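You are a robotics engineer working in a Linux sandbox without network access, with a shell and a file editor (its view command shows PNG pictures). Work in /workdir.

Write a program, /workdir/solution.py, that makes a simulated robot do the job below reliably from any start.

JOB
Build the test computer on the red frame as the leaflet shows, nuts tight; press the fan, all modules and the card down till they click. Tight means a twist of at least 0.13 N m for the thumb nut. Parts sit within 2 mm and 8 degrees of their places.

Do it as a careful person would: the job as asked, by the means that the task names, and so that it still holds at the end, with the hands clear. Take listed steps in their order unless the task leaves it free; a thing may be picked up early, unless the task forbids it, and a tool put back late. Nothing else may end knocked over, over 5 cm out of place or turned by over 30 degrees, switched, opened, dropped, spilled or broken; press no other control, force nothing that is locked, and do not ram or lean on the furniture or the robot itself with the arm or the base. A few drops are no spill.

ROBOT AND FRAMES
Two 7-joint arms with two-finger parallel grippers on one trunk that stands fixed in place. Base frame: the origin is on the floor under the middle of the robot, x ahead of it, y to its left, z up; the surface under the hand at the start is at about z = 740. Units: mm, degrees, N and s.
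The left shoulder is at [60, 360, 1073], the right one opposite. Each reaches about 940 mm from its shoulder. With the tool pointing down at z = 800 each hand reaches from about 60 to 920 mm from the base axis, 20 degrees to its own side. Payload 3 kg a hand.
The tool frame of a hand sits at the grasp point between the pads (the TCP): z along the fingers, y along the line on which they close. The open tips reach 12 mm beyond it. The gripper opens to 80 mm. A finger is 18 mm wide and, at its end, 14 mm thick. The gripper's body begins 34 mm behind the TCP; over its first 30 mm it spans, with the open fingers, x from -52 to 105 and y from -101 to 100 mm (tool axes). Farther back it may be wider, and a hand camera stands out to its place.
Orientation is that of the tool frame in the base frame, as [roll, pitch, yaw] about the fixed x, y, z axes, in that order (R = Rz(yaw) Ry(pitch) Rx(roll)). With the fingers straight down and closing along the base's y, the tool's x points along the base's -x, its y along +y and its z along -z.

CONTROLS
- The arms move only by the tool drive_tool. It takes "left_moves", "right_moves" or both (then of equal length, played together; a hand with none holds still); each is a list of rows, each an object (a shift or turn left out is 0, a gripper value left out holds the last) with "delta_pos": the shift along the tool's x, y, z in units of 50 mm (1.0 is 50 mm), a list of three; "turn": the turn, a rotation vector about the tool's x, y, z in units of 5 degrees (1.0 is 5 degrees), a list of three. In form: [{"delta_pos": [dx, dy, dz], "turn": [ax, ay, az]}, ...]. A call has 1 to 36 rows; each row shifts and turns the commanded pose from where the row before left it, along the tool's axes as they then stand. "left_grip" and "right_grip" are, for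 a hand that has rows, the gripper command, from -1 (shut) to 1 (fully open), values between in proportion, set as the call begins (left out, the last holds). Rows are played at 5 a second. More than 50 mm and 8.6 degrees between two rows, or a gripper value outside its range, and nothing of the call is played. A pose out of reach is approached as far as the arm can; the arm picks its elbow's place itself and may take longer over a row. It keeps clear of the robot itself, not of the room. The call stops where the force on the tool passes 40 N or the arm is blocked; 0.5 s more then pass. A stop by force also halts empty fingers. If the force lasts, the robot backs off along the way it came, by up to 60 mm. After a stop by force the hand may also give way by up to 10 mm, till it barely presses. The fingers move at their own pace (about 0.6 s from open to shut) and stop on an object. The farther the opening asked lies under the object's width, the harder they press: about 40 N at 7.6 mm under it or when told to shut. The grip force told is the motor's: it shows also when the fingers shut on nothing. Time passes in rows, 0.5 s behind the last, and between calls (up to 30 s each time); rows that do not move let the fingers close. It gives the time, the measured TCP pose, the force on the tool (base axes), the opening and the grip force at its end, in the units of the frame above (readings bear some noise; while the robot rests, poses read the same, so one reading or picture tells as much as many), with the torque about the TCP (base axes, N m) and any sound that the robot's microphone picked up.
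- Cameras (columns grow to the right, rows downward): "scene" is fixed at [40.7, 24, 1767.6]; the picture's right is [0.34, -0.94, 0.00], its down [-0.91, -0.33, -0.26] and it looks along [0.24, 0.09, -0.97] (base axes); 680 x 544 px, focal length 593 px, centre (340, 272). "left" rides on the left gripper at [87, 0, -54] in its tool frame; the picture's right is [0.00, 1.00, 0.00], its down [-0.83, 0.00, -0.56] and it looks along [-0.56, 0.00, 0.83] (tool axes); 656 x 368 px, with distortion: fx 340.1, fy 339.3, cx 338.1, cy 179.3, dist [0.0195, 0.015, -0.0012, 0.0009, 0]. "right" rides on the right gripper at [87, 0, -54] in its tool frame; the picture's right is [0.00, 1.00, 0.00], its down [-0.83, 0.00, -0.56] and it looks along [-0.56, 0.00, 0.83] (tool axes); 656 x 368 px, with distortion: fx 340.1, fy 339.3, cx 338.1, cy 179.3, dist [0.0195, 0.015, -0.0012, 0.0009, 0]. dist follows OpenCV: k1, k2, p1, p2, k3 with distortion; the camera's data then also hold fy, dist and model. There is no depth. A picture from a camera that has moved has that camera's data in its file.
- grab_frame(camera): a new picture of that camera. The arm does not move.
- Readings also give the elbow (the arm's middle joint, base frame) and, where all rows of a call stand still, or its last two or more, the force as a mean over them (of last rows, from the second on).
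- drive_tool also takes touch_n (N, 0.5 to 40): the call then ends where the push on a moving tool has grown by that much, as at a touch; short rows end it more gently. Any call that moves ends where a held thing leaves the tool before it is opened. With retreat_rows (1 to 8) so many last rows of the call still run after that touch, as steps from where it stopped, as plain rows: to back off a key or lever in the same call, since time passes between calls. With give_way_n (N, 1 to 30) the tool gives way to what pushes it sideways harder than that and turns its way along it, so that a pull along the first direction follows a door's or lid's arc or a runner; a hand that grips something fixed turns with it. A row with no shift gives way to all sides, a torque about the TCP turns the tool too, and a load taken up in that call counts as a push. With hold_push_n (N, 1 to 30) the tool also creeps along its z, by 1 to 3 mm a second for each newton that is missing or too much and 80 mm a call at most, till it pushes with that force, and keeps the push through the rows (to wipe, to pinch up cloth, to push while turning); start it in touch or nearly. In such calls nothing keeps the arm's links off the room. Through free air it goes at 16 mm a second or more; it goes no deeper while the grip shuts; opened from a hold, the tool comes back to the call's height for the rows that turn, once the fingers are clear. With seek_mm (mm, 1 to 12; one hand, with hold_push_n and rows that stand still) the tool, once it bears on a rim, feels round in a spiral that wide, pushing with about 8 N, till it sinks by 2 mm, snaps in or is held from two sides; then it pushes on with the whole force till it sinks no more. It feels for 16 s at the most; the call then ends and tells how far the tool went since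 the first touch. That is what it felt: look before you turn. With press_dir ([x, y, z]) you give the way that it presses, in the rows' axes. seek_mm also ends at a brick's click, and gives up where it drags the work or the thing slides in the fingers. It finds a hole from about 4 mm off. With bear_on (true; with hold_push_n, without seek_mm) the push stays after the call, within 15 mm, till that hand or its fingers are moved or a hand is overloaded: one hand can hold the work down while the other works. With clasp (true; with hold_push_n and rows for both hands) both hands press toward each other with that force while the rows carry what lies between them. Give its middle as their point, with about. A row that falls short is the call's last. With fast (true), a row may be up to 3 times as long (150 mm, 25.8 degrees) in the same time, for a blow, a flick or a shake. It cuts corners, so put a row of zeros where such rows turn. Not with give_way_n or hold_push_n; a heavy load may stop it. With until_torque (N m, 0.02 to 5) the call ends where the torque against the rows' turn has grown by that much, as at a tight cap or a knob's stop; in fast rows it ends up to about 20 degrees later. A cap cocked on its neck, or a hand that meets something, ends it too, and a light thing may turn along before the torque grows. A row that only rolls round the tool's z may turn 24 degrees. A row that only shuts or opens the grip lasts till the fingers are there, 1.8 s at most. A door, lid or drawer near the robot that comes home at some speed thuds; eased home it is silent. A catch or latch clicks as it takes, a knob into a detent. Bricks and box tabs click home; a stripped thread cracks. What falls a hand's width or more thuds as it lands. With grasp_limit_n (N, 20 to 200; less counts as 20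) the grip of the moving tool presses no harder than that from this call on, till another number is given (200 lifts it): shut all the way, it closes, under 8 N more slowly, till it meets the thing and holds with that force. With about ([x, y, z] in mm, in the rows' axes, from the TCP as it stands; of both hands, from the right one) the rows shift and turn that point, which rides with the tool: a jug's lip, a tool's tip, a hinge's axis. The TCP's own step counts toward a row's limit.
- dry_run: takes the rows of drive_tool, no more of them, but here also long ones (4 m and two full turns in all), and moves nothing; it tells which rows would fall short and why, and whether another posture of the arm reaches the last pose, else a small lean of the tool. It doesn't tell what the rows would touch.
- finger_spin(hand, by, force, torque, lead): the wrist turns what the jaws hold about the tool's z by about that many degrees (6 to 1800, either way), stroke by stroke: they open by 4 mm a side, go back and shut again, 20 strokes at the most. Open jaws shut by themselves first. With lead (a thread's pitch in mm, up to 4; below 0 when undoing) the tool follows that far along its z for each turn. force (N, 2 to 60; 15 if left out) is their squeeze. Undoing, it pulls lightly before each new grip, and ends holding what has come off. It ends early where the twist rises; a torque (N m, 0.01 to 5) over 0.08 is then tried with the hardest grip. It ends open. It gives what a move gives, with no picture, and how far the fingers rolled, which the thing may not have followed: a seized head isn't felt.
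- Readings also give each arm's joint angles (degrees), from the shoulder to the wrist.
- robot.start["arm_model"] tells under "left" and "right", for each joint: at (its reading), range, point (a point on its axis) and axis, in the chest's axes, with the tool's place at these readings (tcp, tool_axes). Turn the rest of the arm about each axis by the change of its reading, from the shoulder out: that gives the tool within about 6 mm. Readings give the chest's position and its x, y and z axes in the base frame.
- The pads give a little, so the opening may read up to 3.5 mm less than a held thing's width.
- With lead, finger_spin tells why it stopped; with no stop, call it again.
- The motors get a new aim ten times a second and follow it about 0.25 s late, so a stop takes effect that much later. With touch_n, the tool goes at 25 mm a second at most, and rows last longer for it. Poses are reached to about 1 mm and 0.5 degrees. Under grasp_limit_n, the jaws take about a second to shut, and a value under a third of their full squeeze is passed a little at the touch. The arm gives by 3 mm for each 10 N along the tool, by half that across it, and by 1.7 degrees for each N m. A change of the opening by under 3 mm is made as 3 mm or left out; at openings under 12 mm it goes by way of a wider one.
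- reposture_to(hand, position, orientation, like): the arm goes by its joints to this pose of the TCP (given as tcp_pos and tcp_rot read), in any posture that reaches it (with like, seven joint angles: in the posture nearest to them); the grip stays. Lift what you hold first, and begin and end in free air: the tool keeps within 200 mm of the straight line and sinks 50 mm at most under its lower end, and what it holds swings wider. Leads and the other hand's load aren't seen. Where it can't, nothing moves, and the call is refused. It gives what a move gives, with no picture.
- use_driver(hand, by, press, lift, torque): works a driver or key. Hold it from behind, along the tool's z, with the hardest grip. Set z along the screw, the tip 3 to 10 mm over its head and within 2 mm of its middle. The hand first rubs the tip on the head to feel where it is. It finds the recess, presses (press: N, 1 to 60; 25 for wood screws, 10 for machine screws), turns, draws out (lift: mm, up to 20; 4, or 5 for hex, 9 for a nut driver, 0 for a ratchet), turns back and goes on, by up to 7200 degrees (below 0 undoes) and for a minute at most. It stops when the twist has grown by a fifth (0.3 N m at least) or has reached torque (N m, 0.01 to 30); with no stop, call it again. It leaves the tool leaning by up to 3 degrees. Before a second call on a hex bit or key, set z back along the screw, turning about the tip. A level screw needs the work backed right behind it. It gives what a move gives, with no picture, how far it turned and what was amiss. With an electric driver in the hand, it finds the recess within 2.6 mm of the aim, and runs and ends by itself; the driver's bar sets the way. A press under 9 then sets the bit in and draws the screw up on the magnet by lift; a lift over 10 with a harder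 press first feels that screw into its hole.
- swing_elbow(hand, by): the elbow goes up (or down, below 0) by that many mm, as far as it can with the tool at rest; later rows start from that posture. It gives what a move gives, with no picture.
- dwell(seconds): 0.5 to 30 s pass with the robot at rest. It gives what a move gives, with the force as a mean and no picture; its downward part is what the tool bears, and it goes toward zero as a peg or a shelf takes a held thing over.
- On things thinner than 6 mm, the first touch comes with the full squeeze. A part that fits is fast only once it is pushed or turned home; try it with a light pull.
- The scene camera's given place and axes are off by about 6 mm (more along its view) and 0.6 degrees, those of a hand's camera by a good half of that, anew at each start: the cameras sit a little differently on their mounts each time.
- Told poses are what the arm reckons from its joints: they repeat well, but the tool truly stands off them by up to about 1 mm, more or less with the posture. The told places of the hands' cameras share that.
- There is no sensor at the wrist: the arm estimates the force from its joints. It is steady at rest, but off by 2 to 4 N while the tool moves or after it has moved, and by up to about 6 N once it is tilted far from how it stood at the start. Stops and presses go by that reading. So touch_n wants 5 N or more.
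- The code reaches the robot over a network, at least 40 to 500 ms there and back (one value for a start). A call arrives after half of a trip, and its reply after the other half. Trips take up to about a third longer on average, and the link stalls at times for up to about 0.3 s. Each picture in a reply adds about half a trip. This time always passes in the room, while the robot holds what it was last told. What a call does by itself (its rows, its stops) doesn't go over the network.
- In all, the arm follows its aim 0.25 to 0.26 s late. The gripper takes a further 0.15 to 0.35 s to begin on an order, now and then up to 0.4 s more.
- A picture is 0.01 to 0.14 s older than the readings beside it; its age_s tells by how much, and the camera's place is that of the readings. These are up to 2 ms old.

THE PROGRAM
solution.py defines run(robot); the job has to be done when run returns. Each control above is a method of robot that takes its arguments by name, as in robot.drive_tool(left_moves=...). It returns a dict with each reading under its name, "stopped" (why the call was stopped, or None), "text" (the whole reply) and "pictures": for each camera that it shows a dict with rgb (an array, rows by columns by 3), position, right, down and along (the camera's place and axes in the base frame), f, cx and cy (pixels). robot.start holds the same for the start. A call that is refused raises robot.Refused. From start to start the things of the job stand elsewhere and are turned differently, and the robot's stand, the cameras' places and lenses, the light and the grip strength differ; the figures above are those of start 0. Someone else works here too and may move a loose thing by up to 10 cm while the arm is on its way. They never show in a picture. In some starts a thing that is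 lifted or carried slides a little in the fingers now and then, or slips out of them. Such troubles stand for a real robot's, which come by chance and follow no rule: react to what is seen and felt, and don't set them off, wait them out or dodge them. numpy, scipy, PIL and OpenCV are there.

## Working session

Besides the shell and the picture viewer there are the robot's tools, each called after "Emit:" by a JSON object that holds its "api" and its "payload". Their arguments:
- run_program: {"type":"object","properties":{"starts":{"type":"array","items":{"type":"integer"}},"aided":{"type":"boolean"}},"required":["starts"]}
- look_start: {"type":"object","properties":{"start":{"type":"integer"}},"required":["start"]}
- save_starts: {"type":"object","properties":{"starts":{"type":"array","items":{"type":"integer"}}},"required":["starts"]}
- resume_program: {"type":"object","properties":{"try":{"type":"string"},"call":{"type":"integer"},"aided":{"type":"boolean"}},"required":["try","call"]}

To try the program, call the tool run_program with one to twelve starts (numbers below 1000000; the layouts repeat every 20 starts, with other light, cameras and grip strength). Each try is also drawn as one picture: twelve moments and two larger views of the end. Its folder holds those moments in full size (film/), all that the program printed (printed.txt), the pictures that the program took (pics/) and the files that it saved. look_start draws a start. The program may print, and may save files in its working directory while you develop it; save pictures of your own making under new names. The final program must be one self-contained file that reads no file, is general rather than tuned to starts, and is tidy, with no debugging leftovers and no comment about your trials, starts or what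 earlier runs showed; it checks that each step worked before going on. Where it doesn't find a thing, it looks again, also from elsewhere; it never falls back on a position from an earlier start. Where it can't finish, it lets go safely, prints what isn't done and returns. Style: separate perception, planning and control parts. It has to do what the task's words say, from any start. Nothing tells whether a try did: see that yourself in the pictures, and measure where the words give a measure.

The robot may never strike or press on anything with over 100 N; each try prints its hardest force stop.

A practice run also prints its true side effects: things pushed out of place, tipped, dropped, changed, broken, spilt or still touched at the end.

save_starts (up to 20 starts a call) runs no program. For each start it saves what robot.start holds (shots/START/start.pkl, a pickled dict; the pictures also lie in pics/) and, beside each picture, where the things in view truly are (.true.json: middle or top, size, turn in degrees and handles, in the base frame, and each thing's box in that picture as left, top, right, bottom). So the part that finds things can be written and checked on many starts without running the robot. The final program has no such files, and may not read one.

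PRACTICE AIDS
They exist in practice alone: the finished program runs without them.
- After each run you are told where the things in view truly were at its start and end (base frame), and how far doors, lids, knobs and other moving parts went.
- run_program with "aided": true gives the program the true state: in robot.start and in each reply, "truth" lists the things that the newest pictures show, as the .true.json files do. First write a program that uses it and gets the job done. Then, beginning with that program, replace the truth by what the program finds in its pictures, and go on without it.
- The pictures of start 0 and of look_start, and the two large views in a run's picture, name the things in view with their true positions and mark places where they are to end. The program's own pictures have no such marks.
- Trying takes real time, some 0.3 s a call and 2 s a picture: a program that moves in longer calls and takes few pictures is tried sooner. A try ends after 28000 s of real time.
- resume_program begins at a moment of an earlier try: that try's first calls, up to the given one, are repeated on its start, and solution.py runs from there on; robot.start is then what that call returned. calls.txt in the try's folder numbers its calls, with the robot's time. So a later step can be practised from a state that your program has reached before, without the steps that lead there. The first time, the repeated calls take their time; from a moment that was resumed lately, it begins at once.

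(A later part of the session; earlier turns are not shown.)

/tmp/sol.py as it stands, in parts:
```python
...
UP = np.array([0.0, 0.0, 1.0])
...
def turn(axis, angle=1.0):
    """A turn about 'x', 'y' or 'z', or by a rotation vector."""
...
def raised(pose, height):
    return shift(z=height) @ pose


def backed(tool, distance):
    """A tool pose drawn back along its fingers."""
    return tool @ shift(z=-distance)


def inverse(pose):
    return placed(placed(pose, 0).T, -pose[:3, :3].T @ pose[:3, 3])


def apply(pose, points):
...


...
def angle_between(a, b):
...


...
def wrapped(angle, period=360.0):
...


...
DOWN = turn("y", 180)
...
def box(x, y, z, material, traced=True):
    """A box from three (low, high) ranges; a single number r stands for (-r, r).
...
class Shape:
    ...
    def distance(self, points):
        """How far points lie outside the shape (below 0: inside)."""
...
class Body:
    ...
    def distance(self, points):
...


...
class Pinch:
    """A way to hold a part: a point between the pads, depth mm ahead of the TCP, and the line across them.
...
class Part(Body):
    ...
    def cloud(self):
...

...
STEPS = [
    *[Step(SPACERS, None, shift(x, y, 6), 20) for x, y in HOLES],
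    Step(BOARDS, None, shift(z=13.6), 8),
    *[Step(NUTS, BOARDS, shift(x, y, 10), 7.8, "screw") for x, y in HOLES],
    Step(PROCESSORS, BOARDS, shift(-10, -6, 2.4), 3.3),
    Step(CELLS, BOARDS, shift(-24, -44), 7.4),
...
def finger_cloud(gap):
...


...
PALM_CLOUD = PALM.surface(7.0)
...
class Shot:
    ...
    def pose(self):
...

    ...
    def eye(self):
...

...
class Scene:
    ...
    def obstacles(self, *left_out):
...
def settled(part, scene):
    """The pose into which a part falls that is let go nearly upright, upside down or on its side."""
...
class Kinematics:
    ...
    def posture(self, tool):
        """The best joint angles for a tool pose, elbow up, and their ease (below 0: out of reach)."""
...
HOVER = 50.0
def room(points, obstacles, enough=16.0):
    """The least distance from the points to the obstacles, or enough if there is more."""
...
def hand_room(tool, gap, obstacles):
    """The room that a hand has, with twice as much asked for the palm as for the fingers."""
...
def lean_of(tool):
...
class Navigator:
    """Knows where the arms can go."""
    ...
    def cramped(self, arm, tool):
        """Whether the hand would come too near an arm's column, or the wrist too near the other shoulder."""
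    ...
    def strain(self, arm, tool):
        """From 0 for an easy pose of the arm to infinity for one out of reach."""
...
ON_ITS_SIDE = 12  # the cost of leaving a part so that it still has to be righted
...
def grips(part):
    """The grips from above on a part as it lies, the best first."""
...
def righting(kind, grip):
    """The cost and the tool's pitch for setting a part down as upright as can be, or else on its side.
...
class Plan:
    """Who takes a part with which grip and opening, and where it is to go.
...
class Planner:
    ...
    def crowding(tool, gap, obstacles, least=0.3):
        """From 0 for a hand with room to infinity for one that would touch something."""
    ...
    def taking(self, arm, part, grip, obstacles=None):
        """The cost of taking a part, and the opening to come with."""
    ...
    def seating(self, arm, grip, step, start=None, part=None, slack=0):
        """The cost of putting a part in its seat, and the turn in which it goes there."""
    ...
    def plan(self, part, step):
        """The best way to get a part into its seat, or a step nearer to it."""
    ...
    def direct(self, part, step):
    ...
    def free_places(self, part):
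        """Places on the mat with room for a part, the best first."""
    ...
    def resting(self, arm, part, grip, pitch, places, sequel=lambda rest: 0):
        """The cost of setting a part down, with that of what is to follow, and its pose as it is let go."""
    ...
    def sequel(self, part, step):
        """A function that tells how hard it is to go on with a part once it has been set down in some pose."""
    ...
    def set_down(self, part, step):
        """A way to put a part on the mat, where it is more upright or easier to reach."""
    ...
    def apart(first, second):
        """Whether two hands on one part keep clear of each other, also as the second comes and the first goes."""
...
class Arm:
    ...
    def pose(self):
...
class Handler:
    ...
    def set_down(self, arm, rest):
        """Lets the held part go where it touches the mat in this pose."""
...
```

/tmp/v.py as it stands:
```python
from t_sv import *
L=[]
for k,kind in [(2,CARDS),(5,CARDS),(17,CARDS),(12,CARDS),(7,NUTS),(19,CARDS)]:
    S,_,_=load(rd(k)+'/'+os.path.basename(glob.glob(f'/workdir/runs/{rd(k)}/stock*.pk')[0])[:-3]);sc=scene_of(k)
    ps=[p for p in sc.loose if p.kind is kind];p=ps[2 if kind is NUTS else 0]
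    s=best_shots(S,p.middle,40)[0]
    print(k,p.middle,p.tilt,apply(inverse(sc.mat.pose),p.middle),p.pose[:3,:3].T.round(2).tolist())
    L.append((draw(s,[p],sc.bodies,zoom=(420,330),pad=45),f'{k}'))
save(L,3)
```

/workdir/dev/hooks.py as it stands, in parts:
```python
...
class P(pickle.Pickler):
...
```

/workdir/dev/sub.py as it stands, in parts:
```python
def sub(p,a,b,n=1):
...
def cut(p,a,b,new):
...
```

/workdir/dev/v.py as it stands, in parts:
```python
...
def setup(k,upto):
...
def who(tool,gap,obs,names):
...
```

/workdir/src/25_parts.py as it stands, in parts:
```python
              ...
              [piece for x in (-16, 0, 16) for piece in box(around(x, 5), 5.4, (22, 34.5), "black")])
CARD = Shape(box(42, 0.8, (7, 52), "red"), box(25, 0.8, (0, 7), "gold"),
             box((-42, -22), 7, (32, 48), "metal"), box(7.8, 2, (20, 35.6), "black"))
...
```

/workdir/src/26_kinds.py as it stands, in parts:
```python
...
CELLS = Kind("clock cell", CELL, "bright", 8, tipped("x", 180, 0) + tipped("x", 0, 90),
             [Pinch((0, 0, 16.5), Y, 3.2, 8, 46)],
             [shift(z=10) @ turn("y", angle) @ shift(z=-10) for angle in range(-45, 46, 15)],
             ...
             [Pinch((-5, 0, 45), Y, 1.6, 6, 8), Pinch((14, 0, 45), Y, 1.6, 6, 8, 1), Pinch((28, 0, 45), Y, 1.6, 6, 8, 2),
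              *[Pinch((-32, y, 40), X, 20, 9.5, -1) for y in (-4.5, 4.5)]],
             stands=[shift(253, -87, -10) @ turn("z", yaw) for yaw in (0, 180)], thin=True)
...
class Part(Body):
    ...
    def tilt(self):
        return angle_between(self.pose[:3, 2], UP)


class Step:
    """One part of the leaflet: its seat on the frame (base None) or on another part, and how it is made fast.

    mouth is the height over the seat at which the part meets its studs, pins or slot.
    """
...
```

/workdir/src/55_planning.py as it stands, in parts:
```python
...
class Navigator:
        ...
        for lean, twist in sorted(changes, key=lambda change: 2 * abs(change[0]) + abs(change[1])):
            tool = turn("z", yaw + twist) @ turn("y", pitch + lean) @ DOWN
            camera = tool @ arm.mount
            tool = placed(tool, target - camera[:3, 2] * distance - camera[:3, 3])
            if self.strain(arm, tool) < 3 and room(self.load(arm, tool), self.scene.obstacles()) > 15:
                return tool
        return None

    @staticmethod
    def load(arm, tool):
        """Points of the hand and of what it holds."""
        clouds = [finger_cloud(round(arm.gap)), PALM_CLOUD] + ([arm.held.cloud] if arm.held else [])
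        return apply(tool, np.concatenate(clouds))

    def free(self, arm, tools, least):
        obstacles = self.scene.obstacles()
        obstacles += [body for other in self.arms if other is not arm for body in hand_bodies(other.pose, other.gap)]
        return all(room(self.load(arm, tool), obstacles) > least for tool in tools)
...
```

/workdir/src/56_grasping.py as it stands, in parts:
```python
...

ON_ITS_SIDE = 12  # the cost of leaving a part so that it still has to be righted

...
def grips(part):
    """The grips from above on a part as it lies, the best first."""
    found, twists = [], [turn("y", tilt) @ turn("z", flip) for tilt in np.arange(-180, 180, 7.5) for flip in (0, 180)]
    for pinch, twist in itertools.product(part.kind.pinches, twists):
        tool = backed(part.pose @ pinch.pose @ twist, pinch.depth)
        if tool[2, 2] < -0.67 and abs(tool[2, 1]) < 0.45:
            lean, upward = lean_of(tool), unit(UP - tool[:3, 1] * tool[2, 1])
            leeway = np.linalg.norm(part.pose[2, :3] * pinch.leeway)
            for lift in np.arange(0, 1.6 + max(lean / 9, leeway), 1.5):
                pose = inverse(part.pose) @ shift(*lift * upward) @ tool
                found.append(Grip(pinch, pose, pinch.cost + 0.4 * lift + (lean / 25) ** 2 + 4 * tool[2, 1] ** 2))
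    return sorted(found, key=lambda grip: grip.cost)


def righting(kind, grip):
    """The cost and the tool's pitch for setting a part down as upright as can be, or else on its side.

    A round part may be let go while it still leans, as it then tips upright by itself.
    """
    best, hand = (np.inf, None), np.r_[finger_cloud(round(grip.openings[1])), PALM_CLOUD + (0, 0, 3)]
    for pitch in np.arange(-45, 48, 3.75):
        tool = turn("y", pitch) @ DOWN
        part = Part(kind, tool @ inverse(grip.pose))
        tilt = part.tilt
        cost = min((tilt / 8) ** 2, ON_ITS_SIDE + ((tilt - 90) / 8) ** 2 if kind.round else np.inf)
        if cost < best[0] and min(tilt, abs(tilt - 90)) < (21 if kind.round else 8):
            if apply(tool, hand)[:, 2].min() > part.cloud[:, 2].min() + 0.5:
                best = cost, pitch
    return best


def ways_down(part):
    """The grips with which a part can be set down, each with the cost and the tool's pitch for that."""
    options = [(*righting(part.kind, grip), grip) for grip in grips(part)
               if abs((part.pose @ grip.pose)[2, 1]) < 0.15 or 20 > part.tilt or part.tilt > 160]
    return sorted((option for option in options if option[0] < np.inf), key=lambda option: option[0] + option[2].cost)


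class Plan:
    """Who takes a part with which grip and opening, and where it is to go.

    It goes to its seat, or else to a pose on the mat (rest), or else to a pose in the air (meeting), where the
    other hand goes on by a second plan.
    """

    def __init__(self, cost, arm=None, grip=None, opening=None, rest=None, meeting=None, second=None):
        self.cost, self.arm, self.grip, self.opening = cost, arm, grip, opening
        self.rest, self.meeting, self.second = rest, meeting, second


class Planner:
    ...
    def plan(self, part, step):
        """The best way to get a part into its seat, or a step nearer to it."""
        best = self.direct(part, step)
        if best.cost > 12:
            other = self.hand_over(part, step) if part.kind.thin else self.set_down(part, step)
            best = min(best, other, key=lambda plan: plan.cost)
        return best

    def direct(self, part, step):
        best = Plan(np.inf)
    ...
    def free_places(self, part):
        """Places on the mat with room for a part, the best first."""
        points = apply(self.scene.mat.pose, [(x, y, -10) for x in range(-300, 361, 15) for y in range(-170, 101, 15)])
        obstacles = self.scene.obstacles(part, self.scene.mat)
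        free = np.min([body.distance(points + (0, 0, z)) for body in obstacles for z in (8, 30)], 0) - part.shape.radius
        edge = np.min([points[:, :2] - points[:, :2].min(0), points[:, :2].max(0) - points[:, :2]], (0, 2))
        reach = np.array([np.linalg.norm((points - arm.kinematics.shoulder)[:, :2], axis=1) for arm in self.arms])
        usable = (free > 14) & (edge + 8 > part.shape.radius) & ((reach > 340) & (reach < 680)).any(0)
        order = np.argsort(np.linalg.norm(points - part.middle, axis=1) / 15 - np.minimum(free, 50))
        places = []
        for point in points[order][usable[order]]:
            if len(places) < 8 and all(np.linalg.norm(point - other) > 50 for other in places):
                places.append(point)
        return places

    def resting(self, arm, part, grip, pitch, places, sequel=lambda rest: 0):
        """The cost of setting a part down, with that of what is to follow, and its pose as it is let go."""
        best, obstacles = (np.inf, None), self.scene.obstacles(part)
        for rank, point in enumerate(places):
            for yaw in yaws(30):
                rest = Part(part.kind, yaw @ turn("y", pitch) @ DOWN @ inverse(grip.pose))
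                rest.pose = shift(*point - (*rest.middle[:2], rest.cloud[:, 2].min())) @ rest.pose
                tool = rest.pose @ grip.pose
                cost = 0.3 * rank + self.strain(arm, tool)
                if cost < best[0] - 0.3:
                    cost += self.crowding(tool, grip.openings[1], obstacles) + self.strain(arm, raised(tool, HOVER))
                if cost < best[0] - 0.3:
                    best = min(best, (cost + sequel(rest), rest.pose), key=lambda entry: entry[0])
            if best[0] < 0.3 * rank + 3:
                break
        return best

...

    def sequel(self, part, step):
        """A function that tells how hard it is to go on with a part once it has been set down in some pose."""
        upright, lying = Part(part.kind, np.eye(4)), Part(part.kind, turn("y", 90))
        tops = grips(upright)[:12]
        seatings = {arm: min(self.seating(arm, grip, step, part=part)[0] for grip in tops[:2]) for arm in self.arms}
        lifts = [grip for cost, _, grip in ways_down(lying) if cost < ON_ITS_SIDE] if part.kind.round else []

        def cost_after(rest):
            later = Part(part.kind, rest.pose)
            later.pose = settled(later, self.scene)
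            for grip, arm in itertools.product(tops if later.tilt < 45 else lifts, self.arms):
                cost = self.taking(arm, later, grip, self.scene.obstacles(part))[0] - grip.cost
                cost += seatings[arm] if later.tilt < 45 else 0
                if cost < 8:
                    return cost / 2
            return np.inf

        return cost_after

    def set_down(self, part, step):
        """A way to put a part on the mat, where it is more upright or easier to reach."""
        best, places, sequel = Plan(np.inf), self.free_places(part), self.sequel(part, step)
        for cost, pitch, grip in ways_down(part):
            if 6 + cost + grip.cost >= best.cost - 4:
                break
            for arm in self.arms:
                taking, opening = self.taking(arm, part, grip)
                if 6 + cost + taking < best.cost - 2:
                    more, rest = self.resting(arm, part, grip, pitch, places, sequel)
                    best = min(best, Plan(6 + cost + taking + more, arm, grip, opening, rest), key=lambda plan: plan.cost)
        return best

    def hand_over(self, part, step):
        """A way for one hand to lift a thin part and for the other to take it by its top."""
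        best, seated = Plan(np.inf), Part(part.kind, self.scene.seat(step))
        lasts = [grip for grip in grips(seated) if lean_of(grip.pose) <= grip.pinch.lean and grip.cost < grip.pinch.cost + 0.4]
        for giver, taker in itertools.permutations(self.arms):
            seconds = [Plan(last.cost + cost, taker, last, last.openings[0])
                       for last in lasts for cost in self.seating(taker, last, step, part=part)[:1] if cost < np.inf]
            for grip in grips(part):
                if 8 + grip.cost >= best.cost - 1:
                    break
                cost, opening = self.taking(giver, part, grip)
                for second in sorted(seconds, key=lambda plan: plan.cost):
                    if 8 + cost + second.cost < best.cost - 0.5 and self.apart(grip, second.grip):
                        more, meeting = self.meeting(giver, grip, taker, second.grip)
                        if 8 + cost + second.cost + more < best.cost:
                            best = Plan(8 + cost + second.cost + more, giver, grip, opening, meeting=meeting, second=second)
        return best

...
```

```bash
cd /workdir && cat dev/sub.py && cat > dev/e.py <<'E'
from sub import *
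sub('25','box(42, 0.8, (7, 52), "red"), box(25, 0.8, (0, 7), "gold")','box(42, 0.9, (7, 52), "red"), box(25, 0.9, (0, 7), "gold")')
sub('26','''*[Pinch((-32, y, 40), X, 20, 9.5, -1) for y in (-4.5, 4.5)]],''','''*[Pinch((-32, y, 44.5), X, 20, 9, -1) for y in (-4.7, 4.7)],
              *[Pinch((-32, y, 40), Z, 16, 9, -1) for y in (-4.7, 4.7)]],''')
sub('56','''ON_ITS_SIDE = 12  # the cost of leaving a part so that it still has to be righted''','''ON_ITS_SIDE = 12  # the cost of each quarter turn by which a part that is set down still has to be righted''')
cut('56','def righting(kind, grip):','class Plan:','''def righting(kind, grip):
    """The cost and the tool's pitch for setting a part down as upright as it can be left.

    A round part may be let go while it still leans, as it then tips over by itself.
    """
    best, hand = (np.inf, None), np.r_[finger_cloud(round(grip.openings[1])), PALM_CLOUD + (0, 0, 3)]
    for pitch in np.arange(-45, 48, 3.75):
        tool = turn("y", pitch) @ DOWN
        part = Part(kind, tool @ inverse(grip.pose))
        quarters = round(part.tilt / 90) if kind.round else int(kind.thin)
        lean = abs(part.tilt - 90 * quarters)
        cost = ON_ITS_SIDE * quarters + (lean / 8) ** 2
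        if cost < best[0] and lean < (21 if kind.round else 8):
            if apply(tool, hand)[:, 2].min() > part.cloud[:, 2].min() + 0.5:
                best = cost, pitch
    return best


def ways_down(part):
    """The grips with which a part can be set down, each with the cost and the tool's pitch for that."""
    options = [(*righting(part.kind, grip), grip) for grip in grips(part)
               if abs((part.pose @ grip.pose)[2, 1]) < 0.15 or not part.kind.round or abs(part.tilt - 90) > 70]
    return sorted((option for option in options if option[0] < np.inf), key=lambda option: option[0] + option[2].cost)


''')
sub('56','''        best = self.direct(part, step)
        if best.cost > 12:
            other = self.hand_over(part, step) if part.kind.thin else self.set_down(part, step)
            best = min(best, other, key=lambda plan: plan.cost)
        return best
''','''        best = self.direct(part, step)
        if best.cost > 12 and part.kind.thin:
            best = min(best, self.hand_over(part, step), key=lambda plan: plan.cost)
        if best.cost > (25 if part.kind.thin else 12):
            best = min(best, self.set_down(part, step), key=lambda plan: plan.cost)
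        return best
''')
cut('56','    def sequel(self, part, step):','    def set_down(self, part, step):','''    def sequel(self, part, step):
        """A function that tells how hard it is to go on with a part once it has been set down in some pose."""
        @functools.cache
        def onward(quarters):
            """Arms and grips that bring the part on from a stance, each with the cost of what follows."""
            if part.kind.thin:
                return [(giver, grip, second.cost) for giver, taker in itertools.permutations(self.arms)
                        for second in self.seconds(taker, part, step)[:3]
                        for grip in grips(Part(part.kind, turn("x", 90 * quarters)))[:8] if self.apart(grip, second.grip)]
            stance = Part(part.kind, turn("y", 90 * quarters))
            if quarters:
                return [(arm, grip, 0) for cost, _, grip in ways_down(stance) for arm in self.arms
                        if cost < ON_ITS_SIDE * quarters]
            tops = grips(stance)[:12]
            seatings = [min(self.seating(arm, grip, step, part=part)[0] for grip in tops[:2]) for arm in self.arms]
            return [(arm, grip, cost) for grip in tops for arm, cost in zip(self.arms, seatings)]

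        def cost_after(rest):
            later = Part(part.kind, rest.pose)
            later.pose = settled(later, self.scene)
            for arm, grip, more in onward(np.sign(later.pose[2, 1]) if part.kind.thin else round(later.tilt / 90)):
                cost = more + self.taking(arm, later, grip, self.scene.obstacles(part))[0] - grip.cost
                if cost < 8:
                    return cost / 2
            return np.inf

        return cost_after

''')
cut('56','    def hand_over(self, part, step):','    @staticmethod\n    def apart','''    def seconds(self, taker, part, step):
        """Plans for an arm to take a part by its top from the other hand and to seat it, the best first."""
        plans = [Plan(grip.cost + self.seating(taker, grip, step, part=part)[0], taker, grip, grip.openings[0])
                 for grip in grips(Part(part.kind, np.eye(4)))
                 if lean_of(grip.pose) <= grip.pinch.lean and grip.cost < grip.pinch.cost + 0.4]
        return sorted((plan for plan in plans if plan.cost < np.inf), key=lambda plan: plan.cost)

    def hand_over(self, part, step):
        """A way for one hand to lift a thin part and for the other to take it by its top."""
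        best = Plan(np.inf)
        for giver, taker in itertools.permutations(self.arms):
            seconds = self.seconds(taker, part, step)
            for grip in grips(part):
                if 8 + grip.cost >= best.cost - 1:
                    break
                cost, opening = self.taking(giver, part, grip)
                for second in seconds:
                    if 8 + cost + second.cost < best.cost - 0.5 and self.apart(grip, second.grip):
                        more, meeting = self.meeting(giver, grip, taker, second.grip)
                        if 8 + cost + second.cost + more < best.cost:
                            best = Plan(8 + cost + second.cost + more, giver, grip, opening, meeting=meeting, second=second)
        return best

''')
E
dev/py dev/e.py; cat > dev/v2.py <<'E'
from v import *
def job(a):
    k,i=a;sc,arms,pl=setup(k,i);step=STEPS[i];p=[p for p in sc.loose if p.kind is step.kind][0];s='%d %s t%d: '%(k,step.kind.name,p.tilt)
    for _ in range(4):
        t1=time.time();P=pl.plan(p,step)
        if P.cost==np.inf: s+='FAIL';break
        s+=' %s%.1f'%(P.arm.side[0].upper(),P.cost)+' ^%d'%lean_of(p.pose@P.grip.pose)+' %s'%P.grip.pose[:3,3].round()+'%s'%P.grip.pose[:3,2].round(1)+'(%ds)'%(time.time()-t1)
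        if P.meeting is not None: s+=' H x%d'%P.second.grip.pinch.pose[0,3]
        if P.rest is None: break
        t=Part(p.kind,P.rest);s+=' >t%d>'%t.tilt;p.pose=settled(t,sc)
    return s
if __name__=='__main__':
    from multiprocessing import Pool
    for r in Pool(2).imap(job,eval(sys.argv[1])): print(r,flush=True)
E
timeout 560 dev/py dev/v2.py "[(k,16) for k in range(20)]+[(7,7)]"
```

```text
def sub(p,a,b,n=1):
    p=p if p.startswith('/') else __import__('glob').glob('/workdir/src/'+p+'*')[0] if p[0].isdigit() else '/workdir/'+p
    s=open(p).read();assert a in s,(p,a);open(p,'w').write(s.replace(a,b) if n==0 else s.replace(a,b,n))
def cut(p,a,b,new):
    p=p if p.startswith('/') else __import__('glob').glob('/workdir/src/'+p+'*')[0] if p[0].isdigit() else '/workdir/'+p
    s=open(p).read();i=s.index(a);j=s.index(b,i) if b else len(s);open(p,'w').write(s[:i]+new+s[j:])
0 card t91:  L11.3 ^17 [-36.  16.  40.][ 0.4 -0.9  0. ](4s) H x14
1 card t80:  R11.6 ^9 [-32.  15.  45.][-0. -1. -0.](2s) H x28
2 card t70: FAIL
3 card t93:  R12.1 ^22 [-35.  16.  40.][ 0.4 -0.9 -0. ](2s) H x14
4 card t75:  R11.6 ^15 [-32.  15.  45.][ 0. -1. -0.](3s) H x28
5 card t87:  R14.6 ^2 [-32.  15.  45.][-0. -1. -0.](1s) H x28
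6 card t90:  R11.5 ^5 [-32.  15.  44.][-0. -1. -0.](2s) H x28
7 card t91:  L11.1 ^6 [-32.  15.  44.][ 0. -1. -0.](3s) H x28
8 card t85:  R11.7 ^8 [-32.  15.  45.][ 0. -1. -0.](3s) H x28
9 card t122:  R12.4 ^25 [-32. -16.  42.][0.  1.  0.1](1s) H x14
10 card t94:  R11.2 ^4 [-32.  15.  44.][-0. -1. -0.](1s) H x28
11 card t87:  R11.4 ^17 [-32.  16.  42.][ 0.  -1.   0.3](2s) H x14
12 card t97:  R13.8 ^29 [-38.  16.  40.][ 0.6 -0.8 -0. ](2s) H x-5
13 card t1:  R0.1 ^1 [-5.  0. 51.][-0. -0. -1.](0s)
14 card t94:  R11.2 ^5 [-32.  15.  44.][ 0. -1. -0.](2s) H x28
15 card t1:  L0.0 ^1 [-5. -0. 51.][ 0. -0. -1.](0s)
16 card t3:  L0.0 ^3 [-5.  0. 51.][-0.  0. -1.](0s)
17 card t79: FAIL
18 card t92:  R11.5 ^5 [-32.  15.  44.][ 0. -1. -0.](1s) H x28
19 card t79:  R12.3 ^26 [-35.  16.  40.][ 0.4 -0.9 -0. ](2s) H x14
7 thumb nut t180:  R32.0 ^0 [  0.   0. -10.][0. 0. 1.](14s) >t180> L27.6 ^29 [ -4.   3. -12.][ 0.4 -0.2  0.9](3s) >t105> R13.0 ^29 [-9.  0.  5.][ 0.9 -0.  -0.5](0s) >t14> R0.0 ^0 [ 0.  0. 10.][-0. -0. -1.](0s)
```

```bash
cd /workdir && cat > dev/v3.py <<'E'
from v import *
for k,i in [(2,16),(17,16),(12,10)]:
    sc,arms,pl=setup(k,i);step=STEPS[i];p=[p for p in sc.loose if p.kind is step.kind][0];print('==',k,step.kind.name,p.middle,p.tilt,p.pose[:3,:3].T.round(2).tolist())
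    nm=lambda o:next((n for n in ('mat','leaflet','frame','holders') if getattr(sc,n) is o),None) or o.kind.name
    n=0
    for g in grips(p):
        t=p.pose@g.pose;w=who(t,g.pinch.width,sc.obstacles(p),nm);se=hand_room(t,g.openings[1],[p])
        if w[0]>0 and se>0 and g.cost<4:
            a=arms[0];n+=1
            if n<16: print('  c%.1f'%g.cost,g.pose[:3,3].round(),t[:3,2].round(2),'x',t[:3,0].round(1),w,'self %.1f'%se,'ease %.1f %.1f'%(a.kinematics.posture(t)[1],a.kinematics.posture(backed(t,50))[1]),Navigator(sc,arms).cramped(a,t),'%.1f'%pl.taking(a,p,g)[0])
E
dev/py dev/v3.py
```

```text
== 2 card [ 274.1  -263.48  749.76] 70.90663679082856 [[0.17, 0.98, 0.01], [-0.32, 0.05, 0.94], [0.93, -0.17, 0.33]]
  c0.2 [-32.  14.  46.] [ 0.2  -0.02 -0.98] x [-1.   0.2 -0.2] (8.0, 'board') self 0.0 ease -1.0 -1.0 True inf
  c0.2 [-32.  14.  46.] [ 0.2  -0.02 -0.98] x [ 1.  -0.2  0.2] (8.0, 'board') self 0.0 ease -1.0 -1.0 True inf
  c0.6 [-32.  14.  48.] [-0.06  0.02 -1.  ] x [-1.   0.2  0.1] (8.0, 'board') self 0.1 ease 11.8 -1.0 False inf
  c0.6 [-32.  14.  48.] [-0.06  0.02 -1.  ] x [ 1.  -0.2 -0.1] (8.0, 'board') self 0.1 ease 11.8 -1.0 False inf
  c0.6 [-32.  15.  47.] [ 0.07 -0.   -1.  ] x [-1.   0.2 -0.1] (8.0, 'board') self 0.8 ease -1.0 -1.0 False inf
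  c0.6 [-32.  15.  47.] [ 0.07 -0.   -1.  ] x [ 1.  -0.2  0.1] (8.0, 'board') self 0.8 ease -1.0 -1.0 False inf
  c0.8 [-32.  15.  46.] [ 0.2  -0.02 -0.98] x [-1.   0.2 -0.2] (8.0, 'board') self 1.5 ease -1.0 -1.0 True inf
  c0.8 [-32.  15.  46.] [ 0.2  -0.02 -0.98] x [ 1.  -0.2  0.2] (8.0, 'board') self 1.5 ease -1.0 -1.0 True inf
  c1.0 [-32.  14.  40.] [ 0.32 -0.05 -0.94] x [0.2 1.  0. ] (8.0, 'board') self 0.8 ease -1.0 -1.0 True inf
  c1.0 [-32.  14.  40.] [ 0.32 -0.05 -0.94] x [-0.2 -1.  -0. ] (8.0, 'board') self 0.8 ease -1.0 -1.0 True inf
  c1.2 [-32.  15.  45.] [ 0.32 -0.05 -0.94] x [-0.9  0.2 -0.3] (8.0, 'board') self 1.2 ease -1.0 -1.0 True inf
  c1.2 [-32.  15.  45.] [ 0.32 -0.05 -0.94] x [ 0.9 -0.2  0.3] (8.0, 'board') self 1.2 ease -1.0 -1.0 True inf
  c1.6 [-32.  15.  40.] [ 0.32 -0.05 -0.94] x [0.2 1.  0. ] (8.0, 'board') self 2.3 ease -1.0 -1.0 True inf
  c1.6 [-32.  15.  40.] [ 0.32 -0.05 -0.94] x [-0.2 -1.  -0. ] (8.0, 'board') self 2.3 ease -1.0 -1.0 True inf
  c1.7 [-31.  15.  40.] [ 0.3  -0.18 -0.94] x [ 0.2  1.  -0.1] (8.0, 'board') self 1.2 ease -1.0 -1.0 True inf
== 17 card [ 203.53 -206.6   745.13] 79.67457458483156 [[0.52, 0.85, 0.03], [-0.17, 0.07, 0.98], [0.84, -0.51, 0.18]]
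  c0.0 [-32.  14.  46.] [ 0.06 -0.   -1.  ] x [ 0.9 -0.5  0. ] (6.5, 'power module') self 0.0 ease -1.0 -1.0 True inf
  c0.0 [-32.  14.  46.] [ 0.06 -0.   -1.  ] x [-0.9  0.5 -0. ] (6.5, 'power module') self 0.0 ease -1.0 -1.0 True inf
  c0.3 [-32.  14.  40.] [ 0.17 -0.07 -0.98] x [0.5 0.9 0. ] (5.0, 'mat') self 0.8 ease -1.0 -1.0 True inf
  c0.3 [-32.  14.  40.] [ 0.17 -0.07 -0.98] x [-0.5 -0.9 -0. ] (5.0, 'mat') self 0.8 ease -1.0 -1.0 True inf
  c0.6 [-32.  15.  46.] [ 0.06 -0.   -1.  ] x [-0.9  0.5 -0. ] (7.1, 'power module') self 1.5 ease -1.0 -1.0 True inf
  c0.6 [-32.  15.  46.] [ 0.06 -0.   -1.  ] x [ 0.9 -0.5  0. ] (7.1, 'power module') self 1.5 ease -1.0 -1.0 True inf
  c0.6 [-32.  15.  47.] [-0.05  0.07 -1.  ] x [-0.9  0.5  0.1] (5.3, 'power module') self 0.7 ease -1.0 -1.0 True inf
  c0.6 [-32.  15.  47.] [-0.05  0.07 -1.  ] x [ 0.9 -0.5 -0.1] (5.3, 'power module') self 0.7 ease -1.0 -1.0 True inf
  c0.8 [-32.  15.  45.] [ 0.17 -0.07 -0.98] x [-0.8  0.5 -0.2] (8.0, 'board') self 1.2 ease -1.0 -1.0 True inf
  c0.8 [-32.  15.  45.] [ 0.17 -0.07 -0.98] x [ 0.8 -0.5  0.2] (8.0, 'board') self 1.2 ease -1.0 -1.0 True inf
  c0.9 [-32.  15.  40.] [ 0.17 -0.07 -0.98] x [0.5 0.9 0. ] (6.5, 'mat') self 2.3 ease -1.0 -1.0 True inf
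  c0.9 [-32.  15.  40.] [ 0.17 -0.07 -0.98] x [-0.5 -0.9 -0. ] (6.5, 'mat') self 2.3 ease -1.0 -1.0 True inf
  c1.0 [-31.  15.  40.] [ 0.1  -0.18 -0.98] x [ 0.5  0.8 -0.1] (5.9, 'mat') self 1.2 ease -1.0 -1.0 False inf
  c1.0 [-31.  15.  40.] [ 0.1  -0.18 -0.98] x [-0.5 -0.8  0.1] (5.9, 'mat') self 1.2 ease -1.0 -1.0 True inf
  c1.0 [-33.  15.  40.] [ 0.23  0.04 -0.97] x [0.5 0.9 0.2] (5.4, 'mat') self 1.2 ease -1.0 -1.0 True inf
== 12 clock cell [ 415.72 -374.17  758.31] 0.22628128595812683 [[1.0, -0.01, 0.0], [0.01, 1.0, 0.0], [-0.0, -0.0, 1.0]]
  c2.7 [-4.  0. 26.] [ 0.5  -0.   -0.86] x [-0.9  0.  -0.5] (0.6, 'holders') self 4.9 ease -1.0 -1.0 False inf
  c2.7 [-4.  0. 26.] [ 0.5  -0.   -0.86] x [ 0.9 -0.   0.5] (0.6, 'holders') self 4.9 ease -1.0 -1.0 False inf
  c3.3 [-4.  0. 28.] [ 0.5  -0.   -0.86] x [-0.9  0.  -0.5] (2.1, 'holders') self 4.9 ease -1.0 -1.0 False inf
  c3.3 [-4.  0. 28.] [ 0.5  -0.   -0.86] x [ 0.9 -0.   0.5] (2.1, 'holders') self 4.9 ease -1.0 -1.0 False inf
```

```bash
cd /workdir && cat > dev/e.py <<'E'
from sub import *
sub('26','[Pinch((0, 0, 16.5), Y, 3.2, 8, 46)],','[Pinch((x, 0, 16.5), Y, 3.2, 8, 46, abs(x) / 4) for x in (0, 4, -4)],')
sub('56','''            leeway = np.linalg.norm(part.pose[2, :3] * pinch.leeway)
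            for lift in np.arange(0, 1.6 + max(lean / 9, leeway), 1.5):
''','''            askew = min(angle_between(tool[:3, 2], sense * axis) for axis in part.pose[:3, :3].T for sense in (1, -1))
            leeway = max(lean / 9, askew / 6.5 * part.kind.thin, np.linalg.norm(part.pose[2, :3] * pinch.leeway))
            for lift in np.arange(0, 1.6 + leeway, 1.5):
''')
E
dev/py dev/e.py; timeout 560 dev/py dev/v2.py "[(2,16),(17,16),(12,16),(12,10),(13,10),(6,10),(0,10),(4,10)]"
```

```text
2 card t70: FAIL
17 card t79: FAIL
12 card t97:  R13.3 ^36 [-39.  17.  40.][ 0.7 -0.7 -0. ](3s) H x-5
12 clock cell t0:  L7.3 ^22 [-7.  0. 27.][ 0.4 -0.  -0.9](0s)
13 clock cell t0:  R6.9 ^22 [-7. -0. 27.][ 0.4  0.  -0.9](0s)
6 clock cell t0:  R6.7 ^22 [-7.  0. 27.][ 0.4 -0.  -0.9](0s)
0 clock cell t0:  L4.7 ^23 [-7.  0. 25.][ 0.4  0.  -0.9](0s)
4 clock cell t0:  R5.1 ^22 [-7. -0. 25.][ 0.4  0.  -0.9](0s)
```

```bash
cd /workdir && cat > dev/v3.py <<'E'
from v import *
for k,i in [(2,16),(17,16)]:
    sc,arms,pl=setup(k,i);step=STEPS[i];p=[p for p in sc.loose if p.kind is step.kind][0];print('==',k,step.kind.name,p.middle,p.tilt,p.pose[:3,:3].T.round(2).tolist())
    nm=lambda o:next((n for n in ('mat','leaflet','frame','holders') if getattr(sc,n) is o),None) or o.kind.name
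    n=0;a=arms[0]
    for g in grips(p):
        t=p.pose@g.pose;se=hand_room(t,g.openings[1],[p])
        if a.kinematics.posture(t)[1]>0 and se>0 and g.pinch.pose[1,3]>0 and t[0,0]<0:
            n+=1;w=who(t,g.pinch.width,sc.obstacles(p),nm)
            if n<10: print('  c%.1f'%g.cost,g.pose[:3,3].round(),t[:3,2].round(2),w,'self %.1f'%se,'ease %.1f %.1f'%(a.kinematics.posture(t)[1],a.kinematics.posture(backed(t,50))[1]),Navigator(sc,arms).cramped(a,t),'%.1f'%pl.taking(a,p,g)[0],righting(p.kind,g))
    print(len(pl.free_places(p)),[(round(c,1),pi) for c,pi,g in ways_down(p)][:5])
E
dev/py dev/v3.py
```

```text
== 2 card [ 274.1  -263.48  749.76] 70.90663679082856 [[0.17, 0.98, 0.01], [-0.32, 0.05, 0.94], [0.93, -0.17, 0.33]]
  c0.6 [-32.  14.  48.] [-0.06  0.02 -1.  ] (8.0, 'board') self 0.1 ease 11.8 -1.0 False inf (12.0, np.float64(22.5))
  c1.2 [-32.  16.  49.] [-0.06  0.02 -1.  ] (8.0, 'board') self 0.8 ease 11.5 -1.0 False inf (12.0, np.float64(22.5))
  c1.8 [-32.  17.  49.] [-0.06  0.02 -1.  ] (8.0, 'board') self 2.2 ease 9.6 -1.0 False inf (12.0, np.float64(22.5))
  c2.0 [-32.  17.  50.] [-0.18  0.04 -0.98] (8.0, 'board') self 1.0 ease 5.8 -1.0 False inf (12.0, np.float64(30.0))
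  c2.3 [-32.  14.  52.] [-0.43  0.09 -0.9 ] (5.3, 'power module') self 0.1 ease 14.3 10.2 False inf (12.0, np.float64(45.0))
  c2.3 [-32.  16.  51.] [-0.31  0.06 -0.95] (6.8, 'power module') self 0.2 ease 9.9 9.8 False inf (12.0, np.float64(37.5))
  c2.6 [-32.  18.  51.] [-0.18  0.04 -0.98] (8.0, 'board') self 2.5 ease 5.5 -1.0 False inf (12.0, np.float64(30.0))
  c2.9 [-32.  18.  52.] [-0.31  0.06 -0.95] (7.5, 'power module') self 1.6 ease 9.7 9.9 False 5.3 (12.0, np.float64(37.5))
  c2.9 [-29.  16.  40.] [ 0.23 -0.42 -0.88] (8.0, 'board') self 0.6 ease 16.4 -1.0 False inf (12.0, np.float64(-30.0))
1 [(12.0, np.float64(22.5)), (12.0, np.float64(-22.5)), (12.0, np.float64(15.0)), (12.0, np.float64(-15.0)), (12.0, np.float64(30.0))]
== 17 card [ 203.53 -206.6   745.13] 79.67457458483156 [[0.52, 0.85, 0.03], [-0.17, 0.07, 0.98], [0.84, -0.51, 0.18]]
  c2.2 [-28.  16.  40.] [-0.04 -0.39 -0.92] (5.3, 'mat') self 0.6 ease 4.0 -1.0 True inf (12.0, np.float64(-30.0))
  c2.8 [-28.  18.  40.] [-0.04 -0.39 -0.92] (6.8, 'mat') self 2.1 ease 3.8 -1.0 True inf (12.0, np.float64(-33.75))
  c3.0 [-32.  16.  51.] [-0.38  0.26 -0.89] (0.8, 'power module') self 0.4 ease 2.6 -1.0 True inf (12.0, np.float64(37.5))
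  c3.4 [-27.  17.  40.] [-0.11 -0.49 -0.87] (5.9, 'mat') self 1.2 ease 9.1 7.8 False 6.3 (12.0, np.float64(-30.0))
  c3.6 [-32.  18.  51.] [-0.38  0.26 -0.89] (1.6, 'power module') self 1.8 ease 2.4 -1.0 True inf (12.0, np.float64(37.5))
  c4.0 [-27.  18.  40.] [-0.11 -0.49 -0.87] (7.3, 'mat') self 2.7 ease 9.0 8.4 False 6.7 (12.0, np.float64(-33.75))
  c4.1 [-26.  16.  40.] [-0.18 -0.57 -0.8 ] (4.0, 'power module') self 0.4 ease 13.9 15.6 False 4.9 (12.0, np.float64(-30.0))
  c4.3 [-32.  17.  52.] [-0.47  0.32 -0.82] (0.2, 'power module') self 1.2 ease 8.9 4.4 True inf (12.0, np.float64(45.0))
  c4.4 [-32.  17.  41.] [ 0.56 -0.32 -0.76] (-4.9, 'mat') self 1.1 ease 11.3 -1.0 True inf (12.0, np.float64(-30.0))
1 [(12.0, np.float64(-7.5)), (12.0, np.float64(7.5)), (12.0, np.float64(15.0)), (12.0, np.float64(-15.0)), (12.0, np.float64(0.0))]
```

```bash
cd /workdir && cat > dev/e.py <<'E'
from sub import *
sub('56','''        free = np.min([body.distance(points + (0, 0, z)) for body in obstacles for z in (8, 30)], 0) - part.shape.radius
''','''        size = part.shape.radius if part.kind.round else np.median(np.diff(part.shape.bounds, axis=0)) / 2
        free = np.min([body.distance(points + (0, 0, z)) for body in obstacles for z in (8, 30)], 0) - size
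''')
sub('56','(edge + 8 > part.shape.radius)','(edge + 8 > size)')
sub('56','''                if cost < best[0] - 0.3:
                    cost += self.crowding(tool, grip.openings[1], obstacles) + self.strain(arm, raised(tool, HOVER))
''','''                if cost < best[0] - 0.3 and room(rest.cloud, self.scene.obstacles(part, self.scene.mat)) < 6:
                    continue
                if cost < best[0] - 0.3:
                    cost += self.crowding(tool, grip.openings[1], obstacles) + self.strain(arm, raised(tool, HOVER))
''')
sub('56','''        for cost, pitch, grip in ways_down(part):
            if 6 + cost + grip.cost >= best.cost - 4:''','''        for cost, pitch, grip in ways_down(part) if places else ():
            if 6 + cost + grip.cost >= best.cost - 4:''')
E
dev/py dev/e.py; timeout 560 dev/py dev/v2.py "[(2,16),(17,16)]"
```

```text
2 card t70: FAIL
17 card t79: FAIL
```

```bash
cd /workdir && cat > dev/v3.py <<'E'
from v import *
k=2;i=16
sc,arms,pl=setup(k,i);step=STEPS[i];p=[p for p in sc.loose if p.kind is step.kind][0]
P=pl.free_places(p);print([apply(inverse(sc.mat.pose),q)[:2] for q in P])
W=[(c,pi,g) for c,pi,g in ways_down(p) if pl.taking(arms[0],p,g)[0]<np.inf];print(len(W))
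c,pi,g=W[0];print(pl.resting(arms[0],p,g,pi,P))
r=pl.resting(arms[0],p,g,pi,P)[1];l=Part(p.kind,r);print(l.tilt,l.pose[2,1]);l.pose=settled(l,sc);print(l.pose)
for gi,ta in itertools.permutations(arms):
    print([(round(s.cost,1),s.grip.pinch.pose[0,3],round(lean_of(s.grip.pose))) for s in pl.seconds(ta,p,step)])
print([(g.pose[:3,3].round(),pl.taking(arms[0],l,g,sc.obstacles(p))[0]) for g in grips(Part(p.kind,turn('x',90)))[:8]])
E
dev/py dev/v3.py
```

```text
[array([-165., -140.]), array([ 180., -140.]), array([ 330., -125.]), array([ 120., -140.]), array([  60., -140.]), array([   0., -140.]), array([-225.,  -80.]), array([ -60., -140.])]
9
(np.float64(2.127008502190462), array([[ -0.  ,  -0.  ,   1.  , 309.9 ],
       [  1.  ,  -0.  ,  -0.  , 243.66],
       [ -0.  ,   1.  ,  -0.  , 754.74],
       [  0.  ,   0.  ,   0.  ,   1.  ]]))
90.0 0.9999999999999992
[[ -0.    -0.     1.   309.9 ]
 [  1.    -0.    -0.   243.66]
 [ -0.     1.    -0.   754.74]
 [  0.     0.     0.     1.  ]]
[(np.float64(0.0), np.float64(-5.0), 0), (np.float64(0.5), np.float64(-5.0), 8), (np.float64(0.5), np.float64(-5.0), 8), (np.float64(0.5), np.float64(-5.0), 8), (np.float64(1.0), np.float64(14.0), 0), (np.float64(1.5), np.float64(14.0), 8), (np.float64(1.5), np.float64(14.0), 8), (np.float64(1.5), np.float64(14.0), 8), (np.float64(1.7), np.float64(14.0), 0), (np.float64(2.0), np.float64(28.0), 0), (np.float64(2.4), np.float64(14.0), 8), (np.float64(2.5), np.float64(28.0), 8), (np.float64(2.5), np.float64(28.0), 8), (np.float64(2.5), np.float64(28.0), 8), (np.float64(2.7), np.float64(28.0), 0), (np.float64(3.4), np.float64(28.0), 8)]
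[(np.float64(0.0), np.float64(-5.0), 0), (np.float64(0.5), np.float64(-5.0), 0), (np.float64(0.5), np.float64(-5.0), 8), (np.float64(0.5), np.float64(-5.0), 8), (np.float64(0.8), np.float64(-5.0), 8), (np.float64(1.0), np.float64(14.0), 0), (np.float64(1.1), np.float64(-5.0), 8), (np.float64(1.5), np.float64(14.0), 8), (np.float64(1.5), np.float64(14.0), 8), (np.float64(1.5), np.float64(14.0), 0), (np.float64(1.8), np.float64(14.0), 8), (np.float64(2.0), np.float64(28.0), 0), (np.float64(2.0), np.float64(14.0), 8), (np.float64(2.5), np.float64(28.0), 8), (np.float64(2.5), np.float64(28.0), 8), (np.float64(2.6), np.float64(28.0), 0), (np.float64(2.9), np.float64(28.0), 8), (np.float64(3.0), np.float64(28.0), 8)]
[(array([-32.,   4.,  44.]), inf), (array([-32.,   4.,  44.]), inf), (array([-32.,  14.,  44.]), inf), (array([-32.,  14.,  44.]), inf), (array([-32.,   4.,  40.]), inf), (array([-32.,   4.,  40.]), inf), (array([-32.,  14.,  40.]), np.float64(2.1046183584216083)), (array([-32.,  14.,  40.]), np.float64(2.0667401298542973))]
```

```bash
cd /workdir && cat > dev/e.py <<'E'
from sub import *
sub('26','Pinch((-32, y, 44.5), X','Pinch((-32, y, 45.3), X')
sub('56','''                return [(giver, grip, second.cost) for giver, taker in itertools.permutations(self.arms)
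                        for second in self.seconds(taker, part, step)[:3]
                        for grip in grips(Part(part.kind, turn("x", 90 * quarters)))[:8] if self.apart(grip, second.grip)]
''','''                return [(giver, grip, second.cost) for giver, taker in itertools.permutations(self.arms)
                        for second in self.seconds(taker, part, step) if lean_of(second.grip.pose) < 1
                        for grip in grips(Part(part.kind, tipping(quarters)))[:16] if self.apart(grip, second.grip)]
''')
sub('56','''        @functools.cache
        def onward(quarters):''','''        axis = next(name for name in "xy" if np.allclose(turn(name, 90), part.kind.stances[1][0])) if part.kind.thin else "y"

        @functools.cache
        def onward(quarters):''')
E
cat > dev/e.py <<'E'
from sub import *
sub('26','Pinch((-32, y, 44.5), X','Pinch((-32, y, 45.3), X')
cut('56','    def sequel(self, part, step):','    def set_down(self, part, step):','''    def onward(self, part, step, stance):
        """Arms and grips that bring a part on from the way it rests, each with the cost of what follows."""
        if part.kind.thin:
            return [(giver, grip, second.cost) for giver, taker in itertools.permutations(self.arms)
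                    for second in self.seconds(taker, part, step) if lean_of(second.grip.pose) < 1
                    for grip in grips(stance)[:16] if self.apart(grip, second.grip)]
        if stance.tilt > 45:
            return [(arm, grip, 0) for cost, _, grip in ways_down(stance) for arm in self.arms
                    if cost < ON_ITS_SIDE * round(stance.tilt / 90)]
        tops = grips(stance)[:12]
        seatings = [min(self.seating(arm, grip, step, part=part)[0] for grip in tops[:2]) for arm in self.arms]
        return [(arm, grip, cost) for grip in tops for arm, cost in zip(self.arms, seatings)]

    def sequel(self, part, step):
        """A function that tells how hard it is to go on with a part once it has been set down in some pose."""
        ways = {}

        def cost_after(rest):
            later = Part(part.kind, rest.pose)
            later.pose = settled(later, self.scene)
            stance = tuple(np.round(later.pose[2, :3]))
            if stance not in ways:
                ways[stance] = self.onward(part, step, later)
            for arm, grip, more in ways[stance]:
                cost = more + self.taking(arm, later, grip, self.scene.obstacles(part))[0] - grip.cost
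                if cost < 8:
                    return cost / 2
            return np.inf

        return cost_after

''')
E
dev/py dev/e.py; timeout 560 dev/py dev/v2.py "[(2,16),(17,16),(7,7),(0,16),(5,16),(18,16)]"
```

```text
2 card t70:  R24.6 ^18 [-32.  18.  53.][ 0.  -0.8 -0.6](6s) >t90> L10.4 ^0 [-32.  14.  45.][-0. -1. -0.](2s) H x28
17 card t79: FAIL
7 thumb nut t180:  R32.0 ^0 [  0.   0. -10.][0. 0. 1.](15s) >t180> L26.2 ^29 [ -5.  -0. -12.][0.5 0.  0.9](4s) >t105> R13.0 ^30 [-9.  0.  5.][ 0.9  0.  -0.5](0s) >t14> R0.0 ^0 [ 0.  0. 10.][-0. -0. -1.](0s)
0 card t91:  L11.3 ^17 [-36.  16.  40.][ 0.4 -0.9  0. ](3s) H x14
5 card t87:  R13.7 ^2 [-32.  15.  45.][-0. -1. -0.](2s) H x28
18 card t92:  R10.9 ^5 [-32.  14.  45.][ 0. -1. -0.](1s) H x28
```

```bash
cd /workdir && cat > dev/v3.py <<'E'
from v import *
k=17;i=16
sc,arms,pl=setup(k,i);step=STEPS[i];p=[p for p in sc.loose if p.kind is step.kind][0]
P=pl.free_places(p);print([apply(inverse(sc.mat.pose),q)[:2] for q in P])
W=[(c,pi,g) for c,pi,g in ways_down(p) if pl.taking(arms[0],p,g)[0]<np.inf];print([(c,pi,g.pose[:3,3].round()) for c,pi,g in W])
c,pi,g=W[0];print(pl.resting(arms[0],p,g,pi,P))
r=pl.resting(arms[0],p,g,pi,P)[1];l=Part(p.kind,r);print(l.tilt,l.pose[2,1]);l.pose=settled(l,sc);print(l.pose)
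print([(a.side,g.pose[:3,3].round(),m,pl.taking(a,l,g,sc.obstacles(p))[0]) for a,g,m in pl.onward(p,step,l)][:10])
E
dev/py dev/v3.py
```

```text
[array([-165., -140.]), array([ 180., -140.]), array([ 120., -140.]), array([ 330., -125.]), array([  60., -140.]), array([   0., -140.]), array([ -60., -140.]), array([-150.,  -80.])]
[(12.0, np.float64(-30.0), array([-27.,  17.,  40.])), (12.0, np.float64(-33.75), array([-27.,  18.,  40.])), (12.0, np.float64(-33.75), array([-27.,  18.,  40.])), (12.0, np.float64(-30.0), array([-26.,  16.,  40.])), (12.0, np.float64(-30.0), array([-26.,  18.,  40.])), (12.0, np.float64(-30.0), array([-25.,  17.,  40.])), (12.0, np.float64(-30.0), array([-25.,  19.,  40.]))]
(np.float64(0.6367284469684249), array([[  -0.25,    0.43,    0.87,  263.27],
       [   0.43,   -0.75,    0.5 , -114.36],
       [   0.87,    0.5 ,   -0.  ,  787.01],
       [   0.  ,    0.  ,    0.  ,    1.  ]]))
90.00000000000003 0.5000000000000001
[[  -0.25    0.43    0.87  263.27]
 [   0.43   -0.75    0.5  -114.36]
 [   0.87    0.5    -0.    787.01]
 [   0.      0.      0.      1.  ]]
[]
```

```bash
cd /workdir && cat > dev/e.py <<'E'
from sub import *
sub('56','''        quarters = round(part.tilt / 90) if kind.round else int(kind.thin)
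        lean = abs(part.tilt - 90 * quarters)
''','''        quarters = round(part.tilt / 90) if kind.round else int(kind.thin)
        lean = part.slope if kind.thin else abs(part.tilt - 90 * quarters)
''')
sub('26','''        return angle_between(self.pose[:3, 2], UP)
''','''        return angle_between(self.pose[:3, 2], UP)

    @property
    def slope(self):
        """How far the part is from lying on its broadest side."""
        return abs(wrapped(angle_between(self.pose[:3, np.diff(self.shape.bounds, axis=0).argmin()], UP), 180))
''')
E
dev/py dev/e.py; timeout 560 dev/py dev/v2.py "[(2,16),(17,16)]"; dev/mk SCREW=0 SKIP=5,6,7,8
```

```text
2 card t70:  R24.6 ^18 [-32.  18.  53.][ 0.  -0.8 -0.6](6s) >t90> L10.4 ^0 [-32.  14.  45.][-0. -1. -0.](2s) H x28
17 card t79:  R26.0 ^29 [-27.  17.  40.][-0.5 -0.9  0. ](5s) >t89> R10.8 ^0 [-32.  14.  45.][-0. -1. -0.](2s) H x28
```

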